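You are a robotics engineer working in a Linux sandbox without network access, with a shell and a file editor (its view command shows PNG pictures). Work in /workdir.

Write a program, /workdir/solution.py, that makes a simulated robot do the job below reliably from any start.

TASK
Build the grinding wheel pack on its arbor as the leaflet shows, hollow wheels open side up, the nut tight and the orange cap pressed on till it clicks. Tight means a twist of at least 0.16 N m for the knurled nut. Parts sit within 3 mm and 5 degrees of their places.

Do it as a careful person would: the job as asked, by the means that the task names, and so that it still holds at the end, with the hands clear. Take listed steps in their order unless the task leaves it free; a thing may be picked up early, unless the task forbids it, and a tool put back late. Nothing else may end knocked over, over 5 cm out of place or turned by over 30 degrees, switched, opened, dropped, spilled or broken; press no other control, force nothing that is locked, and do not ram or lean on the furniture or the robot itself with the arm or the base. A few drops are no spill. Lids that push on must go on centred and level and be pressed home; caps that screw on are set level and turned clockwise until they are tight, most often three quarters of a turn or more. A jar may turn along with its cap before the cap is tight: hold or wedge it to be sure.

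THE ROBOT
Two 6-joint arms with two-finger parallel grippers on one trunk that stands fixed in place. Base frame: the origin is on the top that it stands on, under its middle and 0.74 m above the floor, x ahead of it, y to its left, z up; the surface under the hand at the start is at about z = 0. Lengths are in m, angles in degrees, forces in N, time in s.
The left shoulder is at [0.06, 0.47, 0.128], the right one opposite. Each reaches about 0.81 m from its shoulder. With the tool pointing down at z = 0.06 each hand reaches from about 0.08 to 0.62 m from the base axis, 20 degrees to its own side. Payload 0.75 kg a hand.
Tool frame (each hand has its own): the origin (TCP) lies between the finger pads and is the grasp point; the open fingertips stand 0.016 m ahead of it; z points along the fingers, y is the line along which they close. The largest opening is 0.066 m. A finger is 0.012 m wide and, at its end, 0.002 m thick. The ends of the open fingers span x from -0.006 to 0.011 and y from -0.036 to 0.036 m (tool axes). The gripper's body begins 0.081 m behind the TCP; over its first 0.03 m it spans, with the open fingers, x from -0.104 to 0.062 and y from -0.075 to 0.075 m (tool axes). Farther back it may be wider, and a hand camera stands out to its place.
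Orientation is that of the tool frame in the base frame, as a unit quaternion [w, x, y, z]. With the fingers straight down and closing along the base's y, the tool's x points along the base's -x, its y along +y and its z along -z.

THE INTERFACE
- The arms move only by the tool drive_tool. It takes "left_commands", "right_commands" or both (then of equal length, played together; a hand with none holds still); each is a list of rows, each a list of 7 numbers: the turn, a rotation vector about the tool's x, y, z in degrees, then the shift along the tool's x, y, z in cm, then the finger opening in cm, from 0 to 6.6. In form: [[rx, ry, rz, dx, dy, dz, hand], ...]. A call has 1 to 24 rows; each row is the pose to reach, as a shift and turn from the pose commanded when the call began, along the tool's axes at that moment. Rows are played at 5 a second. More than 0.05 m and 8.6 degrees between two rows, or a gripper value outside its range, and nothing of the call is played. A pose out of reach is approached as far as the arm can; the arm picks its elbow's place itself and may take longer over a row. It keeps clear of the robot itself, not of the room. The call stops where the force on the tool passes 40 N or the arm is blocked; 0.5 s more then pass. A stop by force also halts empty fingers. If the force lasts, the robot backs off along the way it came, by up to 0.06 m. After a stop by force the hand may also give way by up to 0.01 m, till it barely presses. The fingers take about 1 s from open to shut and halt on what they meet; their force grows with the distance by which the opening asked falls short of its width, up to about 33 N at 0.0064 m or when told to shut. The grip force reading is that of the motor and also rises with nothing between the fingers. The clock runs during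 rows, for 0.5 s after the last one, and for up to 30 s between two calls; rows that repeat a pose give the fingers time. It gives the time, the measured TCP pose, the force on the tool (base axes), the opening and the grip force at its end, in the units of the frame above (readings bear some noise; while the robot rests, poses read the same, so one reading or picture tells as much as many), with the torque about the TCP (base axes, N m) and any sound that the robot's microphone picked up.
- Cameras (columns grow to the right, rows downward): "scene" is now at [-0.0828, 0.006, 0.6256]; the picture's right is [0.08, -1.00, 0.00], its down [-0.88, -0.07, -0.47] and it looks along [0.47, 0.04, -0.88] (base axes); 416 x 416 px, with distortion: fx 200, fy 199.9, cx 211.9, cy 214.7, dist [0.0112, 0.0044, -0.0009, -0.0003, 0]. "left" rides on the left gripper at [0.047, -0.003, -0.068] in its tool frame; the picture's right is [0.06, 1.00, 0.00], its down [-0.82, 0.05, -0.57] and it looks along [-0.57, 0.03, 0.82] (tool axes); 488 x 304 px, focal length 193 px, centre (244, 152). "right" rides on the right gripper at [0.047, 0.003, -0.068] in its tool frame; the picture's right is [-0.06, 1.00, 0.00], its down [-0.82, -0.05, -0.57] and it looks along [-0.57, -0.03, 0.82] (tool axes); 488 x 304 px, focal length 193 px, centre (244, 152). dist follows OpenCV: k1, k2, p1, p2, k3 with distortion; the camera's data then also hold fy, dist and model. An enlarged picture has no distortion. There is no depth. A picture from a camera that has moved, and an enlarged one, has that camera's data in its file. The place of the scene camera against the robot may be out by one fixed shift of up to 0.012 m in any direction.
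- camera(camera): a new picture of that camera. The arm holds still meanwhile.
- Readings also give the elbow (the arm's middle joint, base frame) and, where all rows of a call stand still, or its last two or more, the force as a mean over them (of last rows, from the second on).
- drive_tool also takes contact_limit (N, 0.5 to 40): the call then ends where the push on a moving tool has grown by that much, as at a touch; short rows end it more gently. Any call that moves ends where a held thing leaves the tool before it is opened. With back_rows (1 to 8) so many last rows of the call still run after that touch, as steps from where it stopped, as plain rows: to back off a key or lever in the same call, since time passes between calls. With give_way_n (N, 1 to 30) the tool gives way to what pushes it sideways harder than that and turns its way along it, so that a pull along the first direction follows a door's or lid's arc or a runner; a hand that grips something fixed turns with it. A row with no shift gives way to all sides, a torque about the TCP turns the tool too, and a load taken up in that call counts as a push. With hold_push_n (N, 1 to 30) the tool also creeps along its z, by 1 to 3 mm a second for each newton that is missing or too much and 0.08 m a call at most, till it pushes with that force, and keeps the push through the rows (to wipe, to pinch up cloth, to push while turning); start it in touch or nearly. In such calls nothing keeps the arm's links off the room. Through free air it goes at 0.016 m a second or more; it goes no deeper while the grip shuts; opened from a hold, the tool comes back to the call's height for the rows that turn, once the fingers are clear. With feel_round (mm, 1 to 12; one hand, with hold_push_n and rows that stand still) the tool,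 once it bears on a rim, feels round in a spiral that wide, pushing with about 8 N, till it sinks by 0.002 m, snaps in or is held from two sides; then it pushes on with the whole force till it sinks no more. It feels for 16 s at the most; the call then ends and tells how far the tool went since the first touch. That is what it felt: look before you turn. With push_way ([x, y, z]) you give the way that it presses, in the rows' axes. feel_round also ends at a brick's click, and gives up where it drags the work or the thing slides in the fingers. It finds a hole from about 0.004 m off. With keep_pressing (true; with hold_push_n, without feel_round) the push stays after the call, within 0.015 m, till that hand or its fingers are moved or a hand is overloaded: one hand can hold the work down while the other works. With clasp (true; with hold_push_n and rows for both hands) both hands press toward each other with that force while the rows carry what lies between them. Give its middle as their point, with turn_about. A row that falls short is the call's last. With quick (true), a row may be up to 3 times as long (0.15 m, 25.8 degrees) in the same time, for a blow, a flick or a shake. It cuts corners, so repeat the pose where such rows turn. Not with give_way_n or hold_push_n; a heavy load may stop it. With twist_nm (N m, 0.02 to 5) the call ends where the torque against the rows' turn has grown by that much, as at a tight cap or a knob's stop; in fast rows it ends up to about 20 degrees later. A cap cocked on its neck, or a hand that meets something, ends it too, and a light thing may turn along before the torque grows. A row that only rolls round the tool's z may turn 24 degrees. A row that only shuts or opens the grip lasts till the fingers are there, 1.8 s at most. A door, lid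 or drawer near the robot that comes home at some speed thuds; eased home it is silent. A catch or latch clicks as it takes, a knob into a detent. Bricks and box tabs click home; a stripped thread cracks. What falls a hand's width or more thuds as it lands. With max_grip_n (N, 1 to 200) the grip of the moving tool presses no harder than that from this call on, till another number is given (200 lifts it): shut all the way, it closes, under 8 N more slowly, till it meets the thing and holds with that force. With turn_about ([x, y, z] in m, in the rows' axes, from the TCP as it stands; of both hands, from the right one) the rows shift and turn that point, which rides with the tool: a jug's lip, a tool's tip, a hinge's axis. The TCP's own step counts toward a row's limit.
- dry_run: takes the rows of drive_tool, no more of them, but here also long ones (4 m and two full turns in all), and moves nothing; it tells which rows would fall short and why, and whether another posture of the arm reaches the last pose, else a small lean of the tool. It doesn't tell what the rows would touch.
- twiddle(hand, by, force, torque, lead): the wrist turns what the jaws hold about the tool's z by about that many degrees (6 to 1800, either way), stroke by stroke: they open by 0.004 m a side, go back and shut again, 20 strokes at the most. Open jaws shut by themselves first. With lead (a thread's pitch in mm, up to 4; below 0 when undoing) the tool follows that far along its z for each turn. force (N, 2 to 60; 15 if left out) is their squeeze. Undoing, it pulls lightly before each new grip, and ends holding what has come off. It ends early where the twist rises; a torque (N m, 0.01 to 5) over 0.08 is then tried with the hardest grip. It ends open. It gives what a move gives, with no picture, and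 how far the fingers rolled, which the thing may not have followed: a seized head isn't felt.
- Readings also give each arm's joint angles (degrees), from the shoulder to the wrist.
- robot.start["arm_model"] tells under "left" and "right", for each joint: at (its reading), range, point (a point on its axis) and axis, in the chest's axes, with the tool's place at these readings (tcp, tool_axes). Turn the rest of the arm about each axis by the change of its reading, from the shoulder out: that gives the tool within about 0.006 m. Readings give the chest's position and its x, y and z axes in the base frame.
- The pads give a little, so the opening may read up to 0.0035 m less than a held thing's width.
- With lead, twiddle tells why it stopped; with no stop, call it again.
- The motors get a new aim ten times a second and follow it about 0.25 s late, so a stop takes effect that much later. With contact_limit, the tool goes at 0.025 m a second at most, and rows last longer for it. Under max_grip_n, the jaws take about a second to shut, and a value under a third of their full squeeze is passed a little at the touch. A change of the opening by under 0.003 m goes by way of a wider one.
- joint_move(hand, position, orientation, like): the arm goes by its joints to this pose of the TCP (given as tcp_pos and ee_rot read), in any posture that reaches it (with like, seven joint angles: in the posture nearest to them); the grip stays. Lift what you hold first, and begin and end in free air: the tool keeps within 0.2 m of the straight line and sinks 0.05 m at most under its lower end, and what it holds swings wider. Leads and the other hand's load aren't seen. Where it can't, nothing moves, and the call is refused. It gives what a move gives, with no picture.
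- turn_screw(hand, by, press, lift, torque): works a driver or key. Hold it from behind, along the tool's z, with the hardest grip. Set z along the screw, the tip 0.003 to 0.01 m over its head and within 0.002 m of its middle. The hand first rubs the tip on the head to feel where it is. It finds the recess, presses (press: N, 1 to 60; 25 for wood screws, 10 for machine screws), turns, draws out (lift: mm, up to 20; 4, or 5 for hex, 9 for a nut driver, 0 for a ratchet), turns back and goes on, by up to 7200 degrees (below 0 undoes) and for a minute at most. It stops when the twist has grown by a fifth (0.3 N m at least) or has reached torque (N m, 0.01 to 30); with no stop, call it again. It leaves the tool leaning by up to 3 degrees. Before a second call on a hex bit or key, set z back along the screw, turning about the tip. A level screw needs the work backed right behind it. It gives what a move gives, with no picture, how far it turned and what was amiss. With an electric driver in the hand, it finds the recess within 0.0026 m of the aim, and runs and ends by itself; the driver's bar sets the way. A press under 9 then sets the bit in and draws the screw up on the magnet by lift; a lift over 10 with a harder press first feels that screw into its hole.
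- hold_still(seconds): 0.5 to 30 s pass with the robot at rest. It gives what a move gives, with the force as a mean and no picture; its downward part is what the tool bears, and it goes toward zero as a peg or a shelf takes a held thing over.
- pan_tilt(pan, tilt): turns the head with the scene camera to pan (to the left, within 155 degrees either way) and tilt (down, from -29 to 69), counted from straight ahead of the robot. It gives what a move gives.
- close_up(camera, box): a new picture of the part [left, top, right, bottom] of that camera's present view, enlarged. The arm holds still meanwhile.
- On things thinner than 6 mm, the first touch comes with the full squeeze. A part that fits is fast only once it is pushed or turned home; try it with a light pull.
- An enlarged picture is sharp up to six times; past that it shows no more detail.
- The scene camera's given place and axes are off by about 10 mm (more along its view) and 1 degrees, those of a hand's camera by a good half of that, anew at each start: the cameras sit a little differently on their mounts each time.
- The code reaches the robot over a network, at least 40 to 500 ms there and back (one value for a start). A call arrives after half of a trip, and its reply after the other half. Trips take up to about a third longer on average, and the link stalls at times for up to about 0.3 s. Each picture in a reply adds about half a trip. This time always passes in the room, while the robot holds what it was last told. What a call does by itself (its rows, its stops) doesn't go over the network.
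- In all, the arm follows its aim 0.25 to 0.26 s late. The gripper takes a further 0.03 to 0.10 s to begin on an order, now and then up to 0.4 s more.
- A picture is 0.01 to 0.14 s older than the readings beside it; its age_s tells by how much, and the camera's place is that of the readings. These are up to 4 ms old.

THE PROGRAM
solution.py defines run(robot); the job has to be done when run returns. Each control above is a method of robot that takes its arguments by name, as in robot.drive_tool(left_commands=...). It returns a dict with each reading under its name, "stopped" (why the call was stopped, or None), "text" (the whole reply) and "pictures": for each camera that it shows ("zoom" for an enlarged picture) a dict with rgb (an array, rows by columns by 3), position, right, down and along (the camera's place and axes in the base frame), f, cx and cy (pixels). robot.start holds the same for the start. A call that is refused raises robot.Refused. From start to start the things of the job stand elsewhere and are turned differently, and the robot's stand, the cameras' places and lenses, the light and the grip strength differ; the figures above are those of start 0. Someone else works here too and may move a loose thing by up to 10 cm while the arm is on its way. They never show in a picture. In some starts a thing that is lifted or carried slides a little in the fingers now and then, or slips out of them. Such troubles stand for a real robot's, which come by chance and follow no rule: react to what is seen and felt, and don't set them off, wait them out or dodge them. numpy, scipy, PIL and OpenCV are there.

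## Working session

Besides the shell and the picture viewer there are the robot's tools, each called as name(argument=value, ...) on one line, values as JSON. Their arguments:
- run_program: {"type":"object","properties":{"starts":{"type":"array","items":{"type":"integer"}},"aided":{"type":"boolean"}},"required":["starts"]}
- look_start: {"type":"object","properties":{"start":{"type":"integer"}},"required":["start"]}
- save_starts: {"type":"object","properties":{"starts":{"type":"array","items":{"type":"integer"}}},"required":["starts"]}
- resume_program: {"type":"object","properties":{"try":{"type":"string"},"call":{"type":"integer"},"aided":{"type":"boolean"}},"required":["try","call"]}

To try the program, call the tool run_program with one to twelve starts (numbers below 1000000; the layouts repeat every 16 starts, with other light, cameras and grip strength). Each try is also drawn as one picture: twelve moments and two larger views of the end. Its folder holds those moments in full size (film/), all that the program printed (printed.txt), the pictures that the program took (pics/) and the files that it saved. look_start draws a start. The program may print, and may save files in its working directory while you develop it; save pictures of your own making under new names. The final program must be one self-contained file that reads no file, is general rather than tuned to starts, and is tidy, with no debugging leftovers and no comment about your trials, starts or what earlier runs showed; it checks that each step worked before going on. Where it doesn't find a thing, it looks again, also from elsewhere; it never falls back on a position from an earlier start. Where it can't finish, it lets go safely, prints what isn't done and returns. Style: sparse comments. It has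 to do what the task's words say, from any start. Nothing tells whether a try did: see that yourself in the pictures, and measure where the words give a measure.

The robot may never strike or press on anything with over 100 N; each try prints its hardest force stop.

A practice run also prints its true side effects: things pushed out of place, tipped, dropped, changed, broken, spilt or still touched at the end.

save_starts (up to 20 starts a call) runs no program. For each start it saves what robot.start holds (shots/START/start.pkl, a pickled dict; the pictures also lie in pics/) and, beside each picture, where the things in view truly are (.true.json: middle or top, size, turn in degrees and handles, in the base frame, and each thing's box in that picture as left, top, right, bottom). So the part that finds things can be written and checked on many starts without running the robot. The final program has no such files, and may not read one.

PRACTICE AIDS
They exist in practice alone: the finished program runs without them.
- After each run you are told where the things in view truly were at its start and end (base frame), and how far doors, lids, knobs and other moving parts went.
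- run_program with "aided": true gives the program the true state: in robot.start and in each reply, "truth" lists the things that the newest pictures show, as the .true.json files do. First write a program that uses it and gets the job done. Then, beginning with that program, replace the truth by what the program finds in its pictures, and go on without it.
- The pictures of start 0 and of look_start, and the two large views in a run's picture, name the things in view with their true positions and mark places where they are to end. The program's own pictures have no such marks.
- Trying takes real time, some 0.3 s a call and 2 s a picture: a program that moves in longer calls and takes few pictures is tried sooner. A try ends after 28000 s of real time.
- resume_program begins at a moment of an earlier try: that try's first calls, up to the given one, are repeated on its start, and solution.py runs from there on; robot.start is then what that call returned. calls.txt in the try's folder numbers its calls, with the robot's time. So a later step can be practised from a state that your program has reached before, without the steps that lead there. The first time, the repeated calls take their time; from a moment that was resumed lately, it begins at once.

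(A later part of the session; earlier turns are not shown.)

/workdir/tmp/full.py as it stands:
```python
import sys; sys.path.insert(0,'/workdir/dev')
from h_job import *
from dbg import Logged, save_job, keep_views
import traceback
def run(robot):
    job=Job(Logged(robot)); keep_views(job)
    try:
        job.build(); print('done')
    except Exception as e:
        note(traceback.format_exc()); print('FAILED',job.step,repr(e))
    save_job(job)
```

View /workdir/runs/037_start207/film.png

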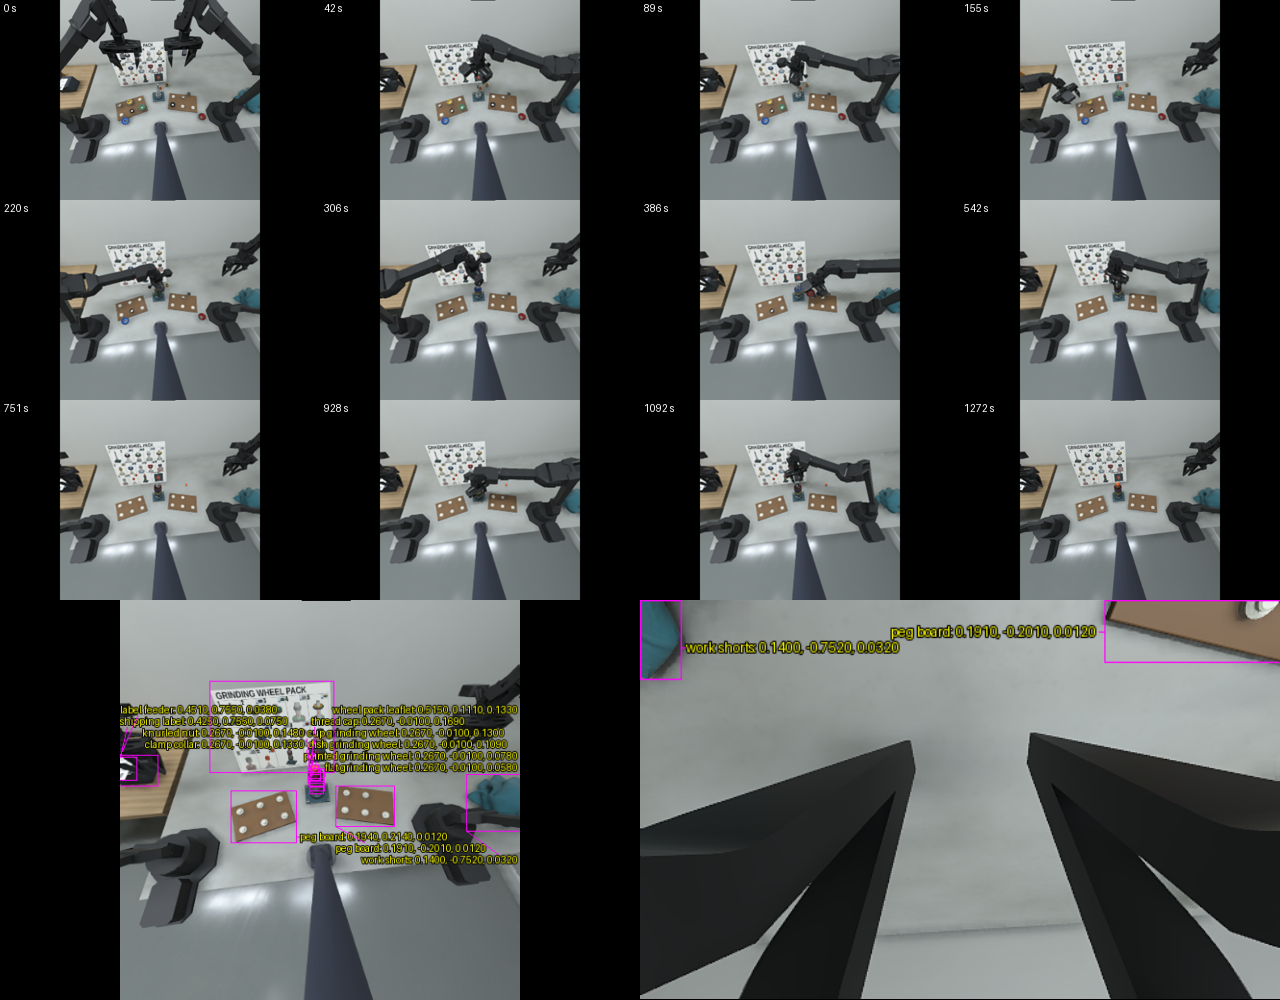

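```bash
cd /workdir; ls runs/037_start207/pics | grep png | awk -F_ '{print $1}' | tr '\n' ' ' | cut -c1-1500; echo; grep -n -e " 4[5-9][0-9]\.. s close" runs/037_start207/calls.txt | head -3; cat tmp/mk.py
```

```text
000 000 000 002 005 006 007 010 011 013 017 021 022 025 029 033 034 035 036 037 038 040 041 042 043 044 045 046 049 051 053 062 064 074 078 080 083 088 091 102 105 107 110 116 118 131 134 136 139 144 147 157 161 163 165 171 174 187 192 194 197 202 205 216 221 223 225 232 235 246 250 252 256 262 266 273 278 280 282 284 289 293 299 302 304 306 312 314 322 327 336 347 356 368 376 385 396 407 417 431 436 438 441 445 452 457 458 459 460 461 462 463 464 465 466 467 468 469 471 474 476 480 486 487 488 489 490 491 492 493 494 495 496 497 498 500 502 504 507 510 512 516 518 520 522 525 527 529 531 534 536 539 542 546 548 550 552 556 558 562 564 569 571 574 576 579 582 585 590 591 592 593 594 595 596 597 598 599 600 601 602 604 606 608 611 614 617 620 622 624 626 629 631 633 635 638 640 642 646 650 652 654 656 660 662 665 667 673 675 678 680 682 684 691 697 701 702 703 704 705 706 707 708 709 710 711 712 713 715 718 720 723 726 728 731 733 735 737 740 742 744 746 750 752 754 757 761 763 765 767 771 773 776 778 784 786 789 791 793 795 797 803 805 818 

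268:268 451.3 s close_up
270:270 453.4 s close_up
275:275 457.7 s close_up
import sys, cv2, numpy as np
def mont(files,out,cols=3,scale=1.0,label=True):
    ims=[cv2.imread(f) if isinstance(f,str) else f for f in files]
    h=max(i.shape[0] for i in ims); w=max(i.shape[1] for i in ims)
    h=int(h*scale);w=int(w*scale)
    rows=(len(ims)+cols-1)//cols
    M=np.zeros((rows*h,cols*w,3),np.uint8)
    for k,i in enumerate(ims):
        i=cv2.resize(i,None,fx=scale,fy=scale,interpolation=cv2.INTER_CUBIC if scale>1 else cv2.INTER_AREA)[:h,:w]
        if label and isinstance(files[k],str): cv2.putText(i,files[k].split('/')[-1][:-4],(3,14),0,0.45,(0,0,255),1)
        M[(k//cols)*h:(k//cols)*h+i.shape[0],(k%cols)*w:(k%cols)*w+i.shape[1]]=i
    cv2.imwrite(out,M)
if __name__=='__main__':
    mont(sys.argv[4:],sys.argv[1],int(sys.argv[2]),float(sys.argv[3]))
```

```bash
cd /workdir; P=runs/037_start207/pics; python3 tmp/mk.py tmp/m.png 6 0.45 $(for n in 299 302 304 306 312 314 322 327 336 347 356 368 376 385 396 407 417 431 436 438 441 445 452 471 474 476 480 500 502 504 507 510 512 516 518 520; do ls $P/${n}_*.png; done)
```

```text
(no output)
```

View /workdir/tmp/m.png

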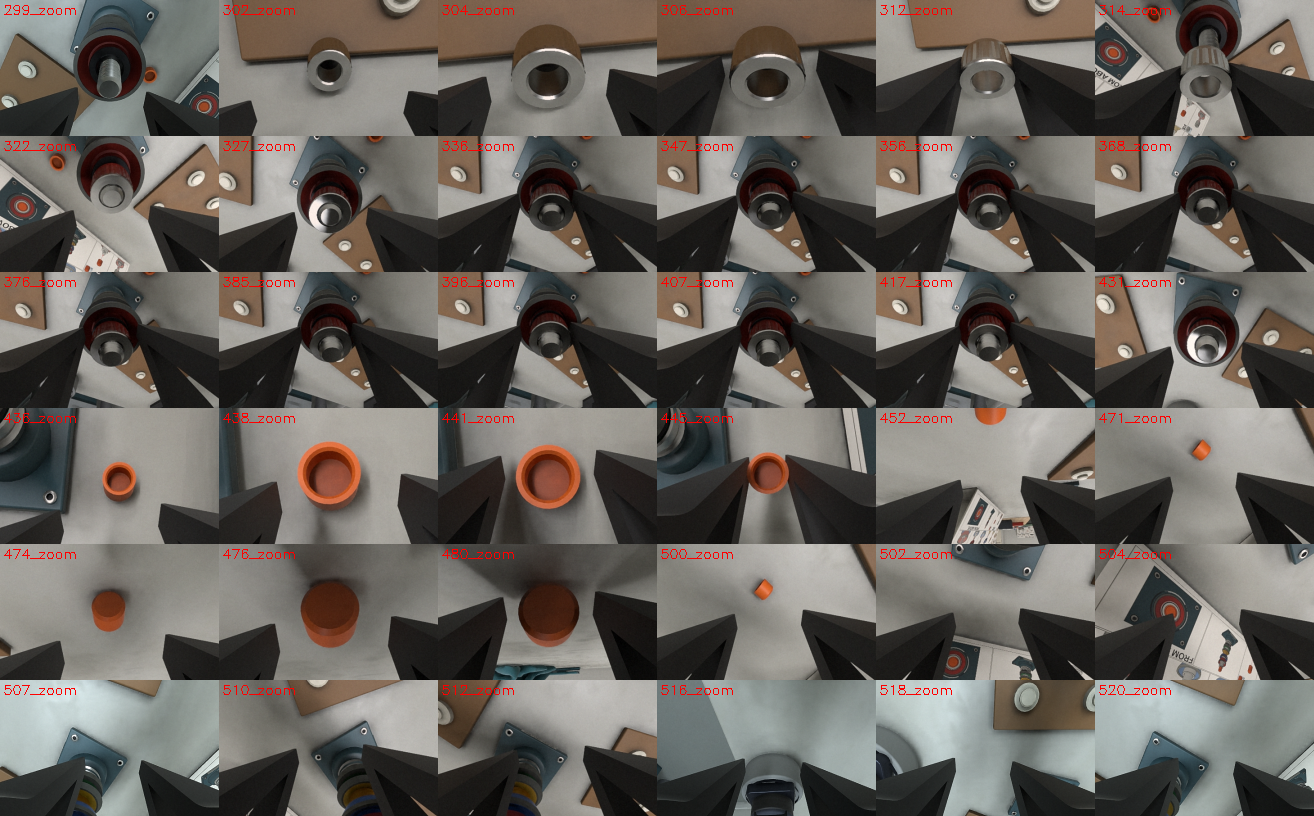

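```bash
cd /workdir; P=runs/037_start207/pics; python3 tmp/mk.py tmp/m.png 7 0.38 $(for n in 576 579 582 585 590 604 606 608 611 614 617 678 680 682 684 691 697 715 718 720 723 726 728 773 776 778 784 786 789 791 793 795 797 803 805 818; do ls $P/${n}_*.png; done); cat dev/e_find.py
```

```text
from d_arm import *  # DEV

FLAT = (np.array([20, 20, 0.1]) * MM, [0.05, 0.05, 10])  # the slack of what lies flat on the table
SURE, FAIR, FAINT = 0.52, 0.4, 0.3  # grades of likeness


def directions(count):
    """Directions spread evenly from straight up to straight down."""
    index = np.arange(count) + 0.5
    up = 1 - 2 * index / count
    return np.c_[np.sqrt(1 - up ** 2)[:, None] * np.c_[np.cos(2.4 * index), np.sin(2.4 * index)], up]


def on_table(point):
    return -0.085 < point[0] < 0.62 and abs(point[1]) < 0.56


def grid(*lines):
    return np.stack(np.meshgrid(*lines), -1).reshape(-1, len(lines))


def search(view, shape, poses, shifts, blur):
    """These poses, each under its best shift, the best first."""
    scans = [(scan(view, shape, pose, shifts, blur), pose) for pose in poses]
    return [pose.shifted(shifts[scores.argmax()]) for scores, pose in sorted(scans, key=lambda s: -s[0].max())]


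def find_leaflet(view):
    poses = [Pose(turn(Z * yaw), [0.42, y, 0]) for yaw in np.arange(-24, 25, 2) for y in (-0.1, 0.1)]
    shifts = grid(np.arange(-0.16, 0.16, 0.006), np.arange(-0.1, 0.1, 0.006), [0])
    fits = [refine(view, LEAFLET, pose, [3, 2, 2, 1.5, 1], (FLAT[0] + 3 * MM, np.add(FLAT[1], 1)))
            for pose in search(view, LEAFLET, poses, shifts, 2)[:5]]
    return max(fits, key=lambda pose: match(view, LEAFLET, pose)[0])


def find_boards(view):
    spots = view.on_level(np.argwhere(view.free >= 0)[:, ::-1] + 0.5, 0.01).reshape(*view.free.shape, 3)
    wood = np.uint8(view.tint("wood") * (abs(spots[..., 1]) < 0.5) * (abs(spots[..., 0] - 0.25) < 0.3))
    wood = cv2.morphologyEx(cv2.morphologyEx(wood, cv2.MORPH_OPEN, np.ones((5, 5))), cv2.MORPH_CLOSE, np.ones((5, 5)))
    count, labels = cv2.connectedComponents(wood)
    boards = []
    for label in range(1, count):
        middle, size, yaw = cv2.minAreaRect(np.float32(spots[labels == label][:, :2]))
        if max(size) > 0.17 and min(size) > 0.1:
            pose = Pose(turn(Z * (yaw + 90 * (size[0] > size[1]))), [*middle, 0])
            boards.append(refine(view, BOARD, pose, [4, 3, 2, 1.5, 1], FLAT))
    return boards


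def find_arbor(view, shape, guess, reach, depth, tilt, yaw):
    """The match and pose of the arbor, sought so many degrees round a guess."""
    middle = guess(Z * 0.04)
    turns = grid(*(np.linspace(-limit, limit, 2 * int(np.ceil(limit / 4)) + 1) for limit in (tilt, tilt, yaw)))
    shifts = shifts_round(view, middle, reach, max(3 * view.pixel_size(middle), reach / 14),
                          np.linspace(-depth, depth, 2 * int(np.ceil(depth / (8 * MM))) + 1))
    poses = search(view, shape, [guess.turned(R, middle) for R in turn(turns)], shifts, 3)[:5]
    fits = [refine(view, shape, pose, [5, 4, 3, 3, 2, 2, 1.5, 1, 1]) for pose in poses]
    return max(((match(view, shape, pose)[0], pose) for pose in fits), key=lambda fit: fit[0])


def spots_of(view, part):
    """Round things of a part's colour in a picture, as (appeal, pixel)."""
    radius = part.radius / view.pixel_size(view.on_level(view.size / 2, 0.01))
    field = view.field(1.0) * view.free[..., None]
    roundness = cv2.GaussianBlur(norm(field, axis=2), (0, 0), 0.7 * radius) \
        - norm(cv2.GaussianBlur(field, (0, 0), 0.7 * radius), axis=2)
    tinted = cv2.GaussianBlur(view.tint(part.colour) * view.free, (0, 0), 0.7 * radius)
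    appeal = roundness * radius * tinted * view.free
    spots = []
    while len(spots) < 12 and appeal.max() > 0.08:
        spots.append((appeal.max(), np.array(np.unravel_index(appeal.argmax(), appeal.shape)[::-1])))
        cv2.circle(appeal, tuple(map(int, spots[-1][1])), int(1.5 * radius), 0, -1)
    return spots


def likeness(view, part, pose, screen=None):
    """How well the part at this pose explains the picture, by its edges all round and its colour: 0 to 1."""
    points, tangents = visible(view, part.shape, pose, screen)
    uv, normal = view.lines(pose(points), tangents @ pose.R.T)
    free = sample(view.free, uv)[:, 0]
    inside = view.silhouette(pose(part.hull)) & (view.free > 0)
    if inside.sum() < 30 or free.sum() < 0.3 * len(free) + 10:
        return 0
    support = view.support(uv, normal, 1.0) * free
    sector = np.int32((np.arctan2(*(uv - view.project(pose.p)).T) + np.pi) * 4 / np.pi) % 8
    shares = np.sort((np.bincount(sector, support, 8) + 0.5) / (np.bincount(sector, free, 8) + 1.5))
    edges = (support.sum() / free.sum() + shares[:3].mean()) / 2
    edges *= min(free.sum() / len(part.shape.edges(np.array([0.1, 0, 0.2]))[0]) / 0.8, 1) ** 0.4
    tint = view.tint(part.colour)
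    colour, pixels = min(tint[inside].mean() / 0.45, 1), part.radius / view.pixel_size(pose.p)
    if part.colour != "steel" and not screen:
        around = view.silhouette(pose(part.hull), 0.3 * pixels + 2) & (view.free > 0)
        colour *= tint[inside].sum() / max(tint[around].sum(), 1)
    if part.colour in ("black", "steel") and pixels > 30:
        colour = 0.6 + 0.4 * colour  # from close by, metal mirrors the lamps and what lies round it
    ends = np.stack([view.project(pose(points + way * 1.8 * MM * tangents)) for way in (1, -1)], 1)
    drawn = cv2.polylines(np.zeros(inside.shape, np.uint8), np.int32(ends * 8 - 4), False, 1, 3, shift=3) > 0
    explained, strength = drawn[inside], norm(view.field(1.0)[inside], axis=1)
    if part is NUT:  # its knurl shows as stripes along the axis
        across = view.lines(pose.p, pose.z)[1]
        explained |= view.support(np.argwhere(inside)[:, ::-1] + 0.5, across, 1.0) > 0.8 * np.minimum(strength, 1)
    strength *= np.minimum(view.strength[inside] / (4 * view.floor), 1)
    return edges * colour * (strength[explained].sum() / max(strength.sum(), 1e-6)) ** 0.3


def fit_part(view, part, point, reach, depth=0.0, tilted=True):
    """The likeness and pose of a part that lies within reach of a point."""
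    size = view.pixel_size(point)
    blur = int(np.clip(round(part.radius / size / 11), 2, 5))
    slack = (max(depth, 2 * MM) * 2, 20)
    shifts = shifts_round(view, point, reach, max(blur * size * 1.2, reach / 12),
                          np.linspace(-depth, depth, 2 * int(np.ceil(depth / (8 * MM))) + 1))
    axes = (Z, -Z) if part.hollow else (Z,)
    poses = search(view, part.shape, [upright(point, axis) for axis in axes], shifts, blur)
    if tilted:
        axes = [axis for axis in directions(150) if part.hollow or axis[2] > 0]
        shifts = shifts_round(view, point, reach, max(blur * size * 1.2, reach / 8))
        poses += search(view, part.shape, [upright(point, axis) for axis in axes], shifts, blur)[:8]
    fits = [refine(view, part.shape, pose, [1.5 * blur, blur, blur, 2, 1.5, 1, 1], slack) for pose in poses]
    return max(((likeness(view, part, pose), pose) for pose in fits), key=lambda fit: fit[0])


def same_end(part, pose, before):
    """Takes a part whose ends look alike to point as it did before, or else upward."""
    way = before.z if abs(pose.z @ before.z) > 0.8 else Z
    return pose if part.hollow or pose.z @ way >= 0 else pose @ Pose(DOWN)


def rivalry(view, part, pose):
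    """The likeness of the likeliest other thing that could be taken for the part at this pose."""
    tilted = abs(pose.z[2]) < 0.97
    scores = [fit_part(view, other, pose.p, 8 * MM, 6 * MM, tilted)[0] for other in set(PACK)
              if other is not part and other.colour == part.colour]
    if part.colour == PEG.colour:
        scores.append(fit_part(view, PEG, view.on_level(view.project(pose.p), 15 * MM), 8 * MM, 0, False)[0])
    return max(scores, default=0)


def overlap(part, point, other, place):
    return norm((point - place)[:2]) < 0.7 * (part.radius + other.radius)


def find_parts(views, parts):
    """What these views show of the parts, as (likeness, part, pose), the likeliest first and one to a place."""
    spots = []
    for part in {*parts, PEG}:
        seen = [(appeal * min(1, (view.size / 2 - abs(uv - view.size / 2)).min() / 50), view, view.on_level(uv, 0.016))
                for view in views for appeal, uv in spots_of(view, part)]
        own = []
        for _, view, point in sorted(seen, key=lambda spot: -spot[0]):
            if on_table(point) and all(norm(point - other) > part.radius for _, _, other in own):
                own.append((part, view, point))
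        spots += own[:30 if part.colour == "steel" else 4]
    fits = [(*fit_part(view, part, point, 0.6 * part.radius + 3 * MM, 0, False), part) for part, view, point in spots]
    for part in set(parts):
        taken = [(kind, pose.p) for score, pose, kind in fits if score > (0.4 if kind is PEG else SURE)]
        if part.hollow or sum(kind is part for kind, _ in taken) < parts.count(part):
            open_spots = [(view, point) for kind, view, point in spots if kind is part
                          and not any(other is not part and overlap(part, point, other, at) for other, at in taken)]
            fits += [(*fit_part(view, part, point, 0.6 * part.radius + 3 * MM), part) for view, point in open_spots[:8]]
    kept = []
    for score, pose, part in sorted(fits, key=lambda fit: -fit[0]):
        if score > 0.8 * FAINT and not any(overlap(part, pose.p, other, place.p) for _, other, place in kept):
            kept.append((score, part, pose))
    return [fit for fit in kept if fit[1] is not PEG]
```

View /workdir/tmp/m.png

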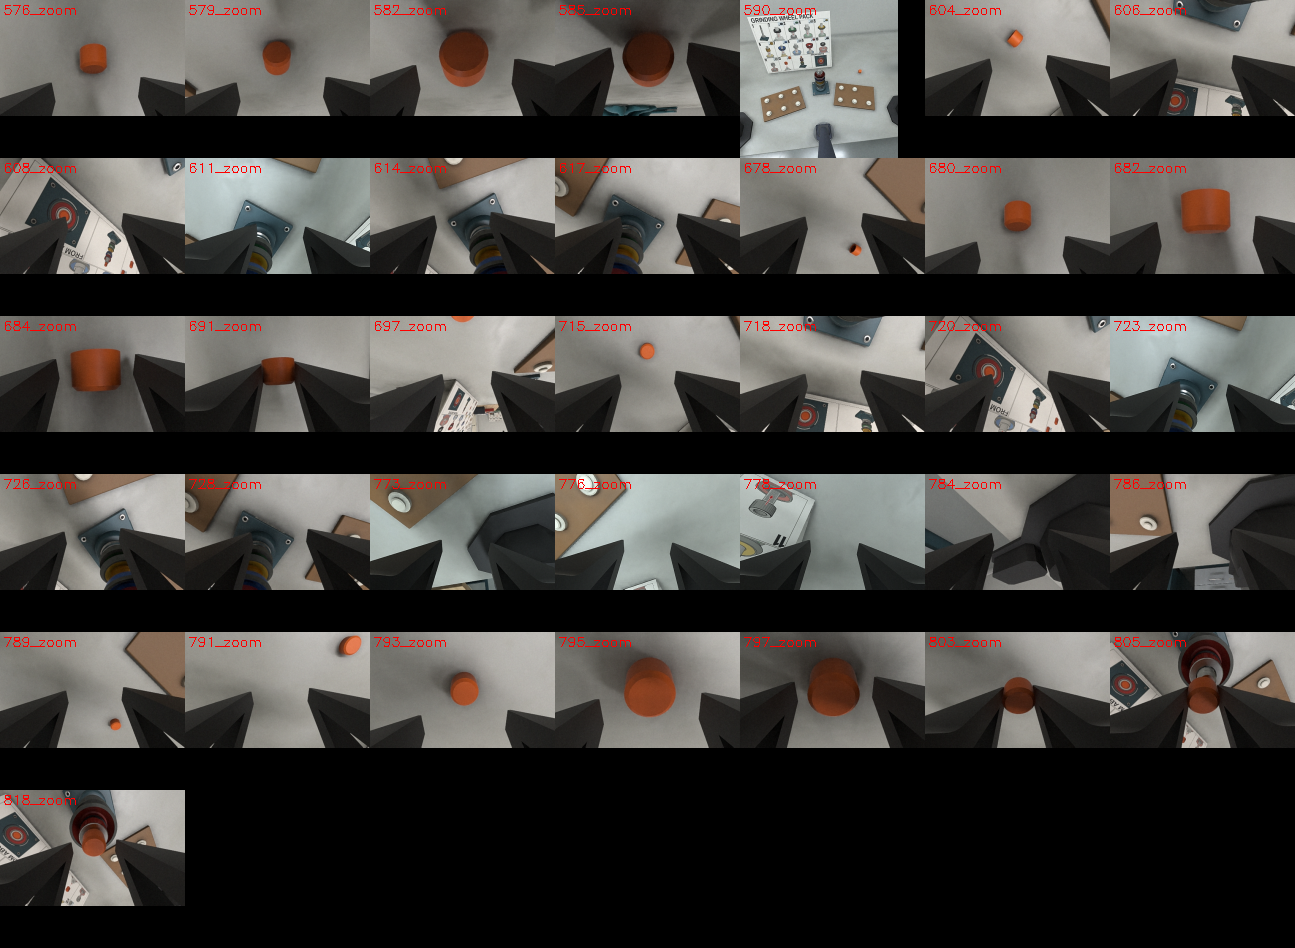

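```bash
cd /workdir; cp tmp/full.py solution.py; cat dev/b_fit.py; cat dev/c_models.py
```

```text
from a_geo import *  # DEV


COLOURS = {  # ranges of hue, saturation and value
    "green": ((115, 165), (0.3, 1), (0.15, 1)), "blue": ((208, 235), (0.5, 1), (0.15, 1)),
    "red": ((-12, 11), (0.5, 1), (0.12, 1)), "orange": ((11, 26), (0.58, 1), (0.3, 1)),
    "yellow": ((35, 58), (0.45, 1), (0.15, 1)), "wood": ((21, 35), (0.25, 0.62), (0.2, 0.9)),
    "black": ((-20, 340), (0, 0.35), (0, 0.28)), "steel": ((-20, 340), (0, 0.25), (0.25, 1))}


def sample(image, uv):
    flat = np.float32(uv.reshape(-1, 2) - 0.5)
    rows = len(flat) // 1000 + 1
    grid = np.resize(flat, (rows, 1000, 2))
    out = cv2.remap(image, grid, None, cv2.INTER_LINEAR, borderMode=cv2.BORDER_CONSTANT)
    return out.reshape(rows * 1000, -1)[:len(flat)].reshape(*uv.shape[:-1], out.size // (rows * 1000))


class View:
    """A picture with its camera's pose, and the edges in it."""

    def __init__(self, picture, pose):
        self.rgb, self.pose, self.f = picture["rgb"], pose, picture["f"]
        self.centre = np.array([picture["cx"], picture["cy"]], float)
        self.size = np.array(self.rgb.shape[1::-1])
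        self.free = np.ones(self.rgb.shape[:2], np.float32)
        self.image = cv2.GaussianBlur(np.float32(self.rgb) / 255, (0, 0), 1.0)
        tone = np.sqrt(self.image + 0.01)
        gx, gy = (cv2.Sobel(tone, cv2.CV_32F, *d) / 8 for d in ((1, 0), (0, 1)))
        self.tensor = np.dstack([(gx * gx).sum(2), (gx * gy).sum(2), (gy * gy).sum(2)])
        self.strength = np.sqrt(self.tensor[..., 0] + self.tensor[..., 2])
        self.floor = 3 * np.median(self.strength) + 0.004
        self.fields, self.tints = {}, {}

    def tint(self, colour):
        """The pixels of a colour."""
        if colour not in self.tints:
            hue, saturation, value = cv2.split(cv2.cvtColor(self.image, cv2.COLOR_RGB2HSV))
            ranges = zip(((hue + 20) % 360 - 20, saturation, value), COLOURS[colour])
            self.tints[colour] = np.float32(np.all([(c >= low) & (c <= high) for c, (low, high) in ranges], 0))
        return self.tints[colour]

    def silhouette(self, points, margin=0):
        mask = np.zeros(self.free.shape, np.uint8)
        hull = cv2.convexHull(np.int32(np.clip(self.project(points), -5000, 5000)))
        cv2.fillPoly(mask, [hull], 1)
        return cv2.polylines(mask, [hull], True, 1, 2 * int(margin) + 1) > 0

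    def project(self, points):
        local = (points - self.pose.p) @ self.pose.R
        return self.f * local[..., :2] / np.maximum(local[..., 2:], 5 * MM) + self.centre

    def ray(self, uv):
        flat = (np.asarray(uv, float) - self.centre) / self.f
        return unit(np.concatenate([flat, np.ones_like(flat[..., :1])], -1) @ self.pose.R.T)

    def on_level(self, uv, height):
        ray = self.ray(uv)
        return self.pose.p + ray * (height - self.pose.p[2]) / ray[..., 2:]

    def pixel_size(self, point):
        return max((point - self.pose.p) @ self.pose.z, 5 * MM) / self.f

    def lines(self, points, tangents):
        """Where edge points fall in the picture, and their normals there."""
        uv = self.project(points)
        along = unit(self.project(points + 0.1 * MM * tangents) - uv)
        return uv, along[..., ::-1] * [1, -1]

    def field(self, blur):
        """Thin edges as doubled-angle vectors, spread by so many pixels."""
        if blur not in self.fields:
            a, b = self.tensor[..., 0] - self.tensor[..., 2], 2 * self.tensor[..., 1]
            way = np.arctan2(b, a) / 2
            step = np.dstack([np.cos(way), np.sin(way)])
            grid = np.dstack(np.meshgrid(*map(np.arange, self.size))) + 0.5
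            beside = np.maximum(sample(self.strength, grid + step), sample(self.strength, grid - step))
            power = self.strength ** 2
            gain = (self.strength >= beside[..., 0]) / (power + self.floor ** 2)
            thin = np.float32(np.dstack([a * gain, b * gain]))
            self.fields[blur] = cv2.GaussianBlur(thin, (0, 0), blur) * np.float32(2.5 * blur)
        return self.fields[blur]

    def support(self, uv, normal, blur):
        field = sample(self.field(blur), uv)
        nx, ny = normal[..., 0], normal[..., 1]
        return np.clip(field[..., 0] * (nx * nx - ny * ny) + field[..., 1] * 2 * nx * ny, -0.3, 1)

    def nearest_edges(self, uv, normal, spread):
        """For each point the offset along its normal to the likeliest edge, and a weight."""
        offsets = np.arange(-np.ceil(2.5 * spread) - 1, np.ceil(2.5 * spread) + 1.1, 1.0)
        t = sample(self.tensor, uv[:, None] + offsets[:, None] * normal[:, None])
        nx, ny = normal[:, :1], normal[:, 1:]
        across = t[..., 0] * nx * nx + 2 * t[..., 1] * nx * ny + t[..., 2] * ny * ny
        g = np.sqrt(np.maximum(across, 0))
        left, mid, right = g[:, :-2], g[:, 1:-1], g[:, 2:]
        peak = (mid > left) & (mid >= right) & (across > 0.7 * (t[..., 0] + t[..., 2]))[:, 1:-1]
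        at = offsets[1:-1] + 0.5 * (left - right) / np.minimum(left - 2 * mid + right, -1e-9) * peak
        weight = peak * mid ** 2 / (mid ** 2 + self.floor ** 2) * np.exp(-0.5 * (at / spread) ** 2)
        best = np.arange(len(uv)), weight.argmax(1)
        return at[best], weight[best] * sample(self.free, uv)[:, 0]


def thinned(points, tangents, eye):
    """Leaves out the edge points that fall on others as seen from the eye."""
    across = swing(Z, eye)[:, :2]
    flat, ahead = (unit(p - eye) @ across * norm(eye) / MM for p in (points, points + 0.1 * MM * tangents))
    along, apart = unit(ahead - flat), flat[:, None] - flat
    near = (abs((apart * along).sum(2)) < 1.4) & (abs((apart * along[:, ::-1] * [1, -1]).sum(2)) < 0.5)
    kept = np.zeros(len(points), bool)
    for i in range(len(points)):
        kept[i] = not (near[i] & kept).any()
    return points[kept], tangents[kept]


class Shape:
    """Bodies of revolution on one axis, each an outline of (radius, height) in mm."""
    CELL, RIM = 0.25, 30

    def __init__(self, *outlines, faint=()):
        self.outlines = [np.array(o, float) for o in outlines]
        corners = np.vstack(self.outlines)
        self.radius, self.low, self.high = corners[:, 0].max(), corners[:, 1].min(), corners[:, 1].max()
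        self.circles = np.array([c for c in np.unique(corners, axis=0) if c[0] > 0 and tuple(c) not in faint])
        extent = self.high - self.low + 2 * self.RIM, self.radius + self.RIM
        solid = np.zeros([int(length / self.CELL) for length in extent], np.uint8)
        for outline in self.outlines:
            cv2.fillPoly(solid, [np.int32(np.round((outline - [0, self.low - self.RIM]) / self.CELL))], 1)
        self.solid = cv2.erode(solid, np.ones((3, 3), np.uint8)) > 0
        self.gaps = cv2.distanceTransform(1 - solid, cv2.DIST_L2, 5) * self.CELL * MM
        self.cache = {}

    def cells(self, points):
        """The cells of the section that points (in mm) fall in, and how far beyond its border they lie."""
        row = (points[..., 2] - self.low + self.RIM) / self.CELL + 0.5
        col = np.hypot(points[..., 0], points[..., 1]) / self.CELL + 0.5
        cell = np.clip(row, 0, self.solid.shape[0] - 1), np.minimum(col, self.solid.shape[1] - 1)
        return (cell[0].astype(int), cell[1].astype(int)), np.hypot(row - cell[0], col - cell[1]) * self.CELL

    def distance(self, points):
        cell, beyond = self.cells(points / MM)
        return self.gaps[cell] + 0.7 * beyond * MM

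    def hides(self, points, eye):
        """Whether the body lies between these points and the eye, all in its own frame."""
        points, ray = points / MM, unit(eye - points)
        flat = np.maximum(ray[:, 0] ** 2 + ray[:, 1] ** 2, 1e-9)
        middle = -(points[:, :2] * ray[:, :2]).sum(1) / flat
        half = np.sqrt(np.maximum(middle ** 2 - ((points[:, :2] ** 2).sum(1) - self.radius ** 2) / flat, 0))
        ends = (np.array([[self.low], [self.high]]) - points[:, 2]) / np.where(abs(ray[:, 2]) > 1e-6, ray[:, 2], 1e-6)
        first = np.maximum(np.maximum(middle - half, ends.min(0)), 0.6)
        last = np.maximum(np.minimum(middle + half, ends.max(0)), first)
        steps = first[:, None] + (last - first)[:, None] * np.linspace(0, 1, 40) ** 1.5
        return self.solid[self.cells(points[:, None] + steps[..., None] * ray[:, None])[0]].any(1)

    def facing(self, out, up):
        """The visible edges for an eye at (out, 0, up), in mm."""
        points, tangents = [], []
        for r, z in self.circles:
            way = np.linspace(0, 2 * np.pi, int(24 + 1.6 * r), endpoint=False)
            points.append(np.c_[r * np.cos(way), r * np.sin(way), 0 * way + z])
            tangents.append(np.c_[-np.sin(way), np.cos(way), 0 * way])
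        for outline in self.outlines:
            for a, b in zip(outline, outline[1:]):
                rise = b - a
                cos = (a[0] - rise[0] * (a[1] - up) / rise[1]) / max(out, 1e-3) if abs(rise[1]) > 3 else 2
                if abs(cos) < 1 and a[0] > 0:
                    r, z = (a + np.linspace(0, 1, int(norm(rise) / 2.5) + 3)[1:-1, None] * rise).T
                    for sin in np.sqrt(1 - cos * cos) * np.array([1, -1]):
                        points.append(np.c_[r * cos, r * sin, z])
                        tangents.append(np.tile(unit(np.array([rise[0] * cos, rise[0] * sin, rise[1]])), (len(r), 1)))
        points, tangents = np.vstack(points) * MM, np.vstack(tangents)
        eye = np.array([out, 0, up]) * MM
        seen = ~self.hides(points, eye)
        return thinned(points[seen], tangents[seen], eye)

    def edges(self, eye):
        """The visible edge points and their tangents, in the shape's own frame."""
        out, reach = np.hypot(eye[0], eye[1]), norm(eye)
        key = round(np.degrees(np.arctan2(out, eye[2])) / 2), round(np.log(reach) * 8)
        if key not in self.cache:
            lean, reach = np.radians(2 * key[0]), np.exp(key[1] / 8) / MM
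            self.cache[key] = self.facing(reach * np.sin(lean), reach * np.cos(lean))
        R = turn(Z * np.degrees(np.arctan2(eye[1], eye[0])))
        points, tangents = self.cache[key]
        return points @ R.T, tangents @ R.T


def visible(view, shape, pose, screen=None):
    points, tangents = shape.edges(pose.inv(view.pose.p))
    if screen:
        body, place = screen
        seen = ~body.hides((place.inv @ pose)(points), place.inv(view.pose.p))
        points, tangents = points[seen], tangents[seen]
    return points, tangents


def match(view, shape, pose, screen=None, blur=1.0):
    """The share of the shape's edges that the picture shows, and the share that it could show."""
    points, tangents = visible(view, shape, pose, screen)
    uv, normal = view.lines(pose(points), tangents @ pose.R.T)
    free = sample(view.free, uv)[:, 0]
    return (view.support(uv, normal, blur) * free).sum() / max(free.sum(), 10), free.sum() / max(len(free), 1)


def refine(view, shape, pose, spreads, slack=(20 * MM, 20), screen=None, prior=None):
    """Draws the pose onto the picture's edges; slack (m, degrees; alike or for each axis) ties it to the prior."""
    prior = prior or pose
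    stiff = 3 / np.r_[slack[0] * np.ones(3), np.radians(slack[1]) * np.ones(3)]
    for spread in spreads:
        points, tangents = visible(view, shape, pose, screen)
        world = pose(points)
        uv, normal = view.lines(world, tangents @ pose.R.T)
        offset, weight = view.nearest_edges(uv, normal, spread)
        local = (world - view.pose.p) @ view.pose.R
        slope = np.c_[normal, -(normal * local[:, :2]).sum(1) / local[:, 2]] * view.f / local[:, 2:] @ view.pose.R.T
        rows = np.c_[slope, np.cross(world - pose.p, slope)]
        away = np.r_[prior.p - pose.p, np.radians(turn_of(prior.R @ pose.R.T))]
        weight = weight / spread ** 2
        step = np.linalg.solve(rows.T @ (rows * weight[:, None]) + np.diag(stiff ** 2),
                               rows.T @ (weight * offset) + stiff ** 2 * away)
        pose = Pose(turn(np.degrees(step[3:])) @ pose.R, pose.p + step[:3])
    return pose


def scan(view, shape, pose, shifts, blur, screen=None):
    """The edge support of the pose under each of these shifts."""
    points, tangents = visible(view, shape, pose, screen)
    skip = max(1, len(points) // 130)
    world = pose(points[::skip])
    _, normal = view.lines(world, tangents[::skip] @ pose.R.T)
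    return view.support(view.project(world + shifts[:, None]), normal, blur).mean(1)


def shifts_round(view, point, reach, step, depths=(0,)):
    ray = unit(point - view.pose.p)
    across = swing(Z, ray)[:, :2]
    line = np.arange(-round(reach / step), round(reach / step) + 1) * step
    flat = np.stack(np.meshgrid(line, line), -1).reshape(-1, 2)
    flat = flat[norm(flat, axis=1) <= reach * 1.05]
    return np.vstack([flat @ across.T + ray * depth for depth in depths])


def locate(view, shape, pose, reach, depth, slack=(20 * MM, 20), screen=None):
    """Seeks the shape within reach of a pose and fits it."""
    shifts = shifts_round(view, pose.p, reach, max(3 * view.pixel_size(pose.p), reach / 14),
                          np.linspace(-depth, depth, 2 * int(np.ceil(depth / (4 * MM))) + 1))
    start = pose.shifted(shifts[scan(view, shape, pose, shifts, 3, screen).argmax()])
    return refine(view, shape, start, [5, 4, 3, 2, 2, 1.5, 1, 1], slack, screen)
from b_fit import *  # DEV


class Fingers:
    """The outline of both fingertips at an opening, in the tool frame."""
    LINES = [((8.4, 0, 16), (-1.4, 0, 16), 10, 0.15, 0.85),
             ((-1.4, 0, 16), (-16.1, 4.1, -24), 24, 0.05, 1),
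             ((8.4, 1.85, 16), (12.4, 10.75, -4), 20, 0.08, 1)]

    def __init__(self, opening):
        points, tangents = [], []
        for side in (1, -1):
            for a, b, count, first, last in self.LINES:
                a, b = ((np.array(end) * MM + Y * opening / 2) * [1, side, 1] for end in (a, b))
                points.append(a + (b - a) * np.linspace(first, last, count)[:, None])
                tangents.append(np.tile(unit(b - a), (count, 1)))
        self.outline = np.vstack(points), np.vstack(tangents)

    def edges(self, eye):
        return self.outline


def finger_points(opening, side):
    sections = np.array([(-72, -31, 28, 4, 28), (-52, -26, 26, 4, 28), (-24, -16.1, 16.4, 3, 20),
                         (16, -1.4, 8.4, 0, 1.9)])
    z = np.array([16, 12, 8, 3, -3, -10, -17, -24, -33, -42, -52, -62, -72])
    x0, x1, y0, y1 = (np.interp(z, sections[:, 0], column) for column in sections.T[1:])
    points = np.vstack([np.c_[x, y, z] for x in (x0, (x0 + x1) / 2, x1) for y in (y0, y1)])
    return (points * MM + Y * opening / 2) * [1, side, 1]


def circle(radius, count):
    way = np.linspace(0, 2 * np.pi, count, endpoint=False)
    return np.c_[np.cos(way), np.sin(way), 0 * way] * radius


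class Frame:
    """A closed run of straight edges, by its corners in mm."""

    def __init__(self, *corners):
        self.corners = np.array(corners) * MM
        sides = np.roll(self.corners, -1, 0) - self.corners
        along = np.linspace(0.03, 0.97, 60)[:, None, None]
        self.outline = (self.corners + along * sides).swapaxes(0, 1).reshape(-1, 3), unit(sides).repeat(60, 0)

    def edges(self, eye):
        return self.outline


BOARD = Frame((75, 115, 10), (75, -115, 10), (-75, -115, 10), (-75, 115, 10))
LEAFLET = Frame((0, 210, 2), (0, -210, 2), (152, -210, 265), (152, 210, 265))
PEGS = np.array([(x, y, 18) for x in (-40, 40) for y in (-80, 0, 80)]) * MM


def ring(radius, height, bore=10.25, marks=()):
    top = [(bore, height / 2 - 1)] + [(r, height / 2) for r in (bore + 1, *marks, radius)]
    return top + [(r, -z) for r, z in top[::-1]] + top[:1]


def bowl(height, floor, base, band):
    low, high = -height / 2, height / 2
    return [(10.25, low + 1), (10.25, low + 7), (11.25, low + 8), (floor, low + 8), (24.75, high), (28, high),
            (28, high - band), (base, low), (11.25, low), (10.25, low + 1)]


class Part:
    def __init__(self, name, outline, colour, hollow=False, sided=False):
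        self.name, self.outline, self.colour = name, np.array(outline, float), colour
        self.hollow, self.sided = hollow, hollow or sided  # sided: it matters which end is up
        self.shape = Shape(outline)
        self.radius, self.height = self.shape.radius * MM, 2 * self.shape.high * MM
        self.rise = 8 * MM if hollow else self.height
        rim = [self.outline[self.outline[:, 1] * side > -0.1] for side in (1, -1)]
        rim = np.unique([c for half in rim for c in half if c[0] >= 0.7 * self.shape.radius], axis=0)
        self.hull = np.vstack([circle(r, 16) + Z * z for r, z in rim]) * MM


POINTED = [(10.25, 4), (11.25, 5), (21.5, 5), (23.5, 5), (28, 0), (23.5, -5), (21.5, -5), (11.25, -5), (10.25, -4),
           (10.25, 4)]
SPACER = Part("short spacer", ring(14.7, 10), "steel")
NUT = Part("knurled nut", ring(14.7, 20, 8.25), "steel", sided=True)
CAP = Part("orange cap", [(0, 8), (9, 8), (11, 6), (11, -8), (8, -8), (8, 5), (0, 5)], "orange", True)
PACK = [Part("back flange", ring(20.6, 9), "black"),
        Part("flat wheel", ring(27, 10, marks=[21.5]), "green"),
        SPACER,
        Part("pointed wheel", POINTED, "yellow"),
        Part("long spacer", ring(15, 19), "yellow"),
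        Part("dish wheel", bowl(14, 17.5, 20, 2), "blue", True),
        SPACER,
        Part("cup wheel", bowl(20, 18, 22, 3.5), "red", True),
        Part("clamp collar", ring(16.1, 9), "black"),
        NUT, CAP]
PEG = Part("peg", [(0, 8), (6, 8), (6, 3), (13.3, 3), (13.3, -3), (0, -3)], "steel")
SEAT, SHOULDER, TIP = 44 * MM, 134 * MM, 168 * MM
THREAD = 10 * MM  # how far the nut screws down from where it comes to rest


def seat_of(step):
    """The height of a part's foot in the finished pack."""
    return TIP - 7.5 * MM if PACK[step] is CAP else SEAT + sum(part.rise for part in PACK[:step])


class Arbor(Shape):
    """The arbor on its foot plate, with so many parts of the pack on it."""
    OUTLINE = [(0, 10), (32, 10), (32, 26), (19, 26), (19, 30.7), (22.2, 30.7), (22.2, 36), (17, 36), (17, 38.7),
               (22.2, 38.7), (22.2, 44), (10, 44), (10, 131.7), (8, 134.2), (8, 166), (6.25, 167.8), (0, 167.8)]

    def __init__(self, steps=0):
        stack = [part.outline + [0, (seat_of(i) + part.height / 2) / MM] for i, part in enumerate(PACK[:steps])]
        super().__init__(self.OUTLINE, *stack, faint=[(32, 26), (19, 26), (19, 30.7), (17, 36), (17, 38.7)])

    @staticmethod
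    @lru_cache(None)
    def after(steps):
        return Arbor(steps)

    def edges(self, eye):
        points, tangents = [], []
        along = np.linspace(-0.92, 0.92, 24)[:, None]
        for out, way, half, length in ((X, Y, 45, 50), (-X, Y, 45, 50), (Y, X, 50, 45), (-Y, X, 50, 45)):
            points.append(out * half + way * length * along + Z * (0.4 if eye @ out / MM > half + 3 else 8.2))
            tangents.append(way + 0 * along)
        spokes = circle(1, 10)
        for screw in ((36, 41), (36, -41), (-36, 41), (-36, -41)):
            for radius, height in ((2.15, 12.1), (4.55, 10.6)):
                points.append(spokes * radius + [*screw, height])
                tangents.append(np.cross(Z, spokes))
        points, tangents = np.vstack(points) * MM, np.vstack(tangents)
        seen = ~self.hides(points, eye)
        body = super().edges(eye)
        return np.vstack([body[0], points[seen]]), np.vstack([body[1], tangents[seen]])
```

run_program(starts=[207])

```text
start 207: the program ran to its end; ended at 1292 s after 770 calls; force stops 0; side effects: none; picture: runs/038_start207/film.png
truly, at the start (base frame, m): back flange middle [0.171, -0.114, 0.023], turned -104.0 degrees; flat grinding wheel middle [0.175, 0.126, 0.023], turned -76.0 degrees; short spacer middle [0.213, 0.301, 0.023], turned -76.0 degrees; pointed grinding wheel middle [0.233, 0.223, 0.023], turned -76.0 degrees; long spacer middle [0.375, -0.098, 0.01], turned 90.0 degrees; dish grinding wheel middle [0.086, 0.25, 0.012], turned 105.0 degrees; short spacer middle [0.229, -0.212, 0.023], turned -104.0 degrees; cup grinding wheel middle [0.052, -0.315, 0.01], turned -101.0 degrees; clamp collar middle [0.155, 0.204, 0.023], turned -76.0 degrees; knurled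 nut middle [0.259, -0.269, 0.017], turned 68.0 degrees; thread cap middle [0.35, -0.036, 0.008], turned 121.0 degrees; peg board middle [0.19, -0.202, 0.012], turned -104.0 degrees; peg board middle [0.194, 0.214, 0.012], turned -76.0 degrees; wheel pack leaflet middle [0.515, 0.111, 0.133], turned -89.0 degrees
truly, at the end (base frame, m): flat grinding wheel middle [0.267, -0.01, 0.058], turned -55.0 degrees; short spacer middle [0.267, -0.01, 0.068], turned -11.0 degrees; pointed grinding wheel middle [0.267, -0.01, 0.078], turned -88.0 degrees; long spacer middle [0.267, -0.01, 0.093], turned 100.0 degrees; dish grinding wheel middle [0.267, -0.01, 0.109], turned -154.0 degrees; short spacer middle [0.267, -0.01, 0.115], turned -178.0 degrees; cup grinding wheel middle [0.267, -0.01, 0.13], turned 83.0 degrees; clamp collar middle [0.267, -0.01, 0.133], turned -24.0 degrees; knurled nut middle [0.267, -0.01, 0.148], turned 136.0 degrees; thread cap middle [0.267, -0.01, 0.169], turned 69.0 degrees; peg board middle [0.194, 0.214, 0.012], turned -76.0 degrees; peg board middle [0.19, -0.202, 0.012], turned -104.0 degrees; shipping label middle [0.425, 0.755, 0.075], turned -90.0 degrees; work shorts middle [0.14, -0.752, 0.032], its own corners (two of the hem, then the upper outer ends) [[0.095, -0.744, 0.001], [0.106, -0.857, 0.001], [0.215, -0.866, 0.006], [0.235, -0.745, 0.002]], the middle of its top edge [0.172, -0.827, 0.001], 19% lying open; label feeder middle [0.451, 0.755, 0.038], turned -90.0 degrees; wheel pack leaflet middle [0.515, 0.111, 0.133], turned -89.0 degrees
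done
```

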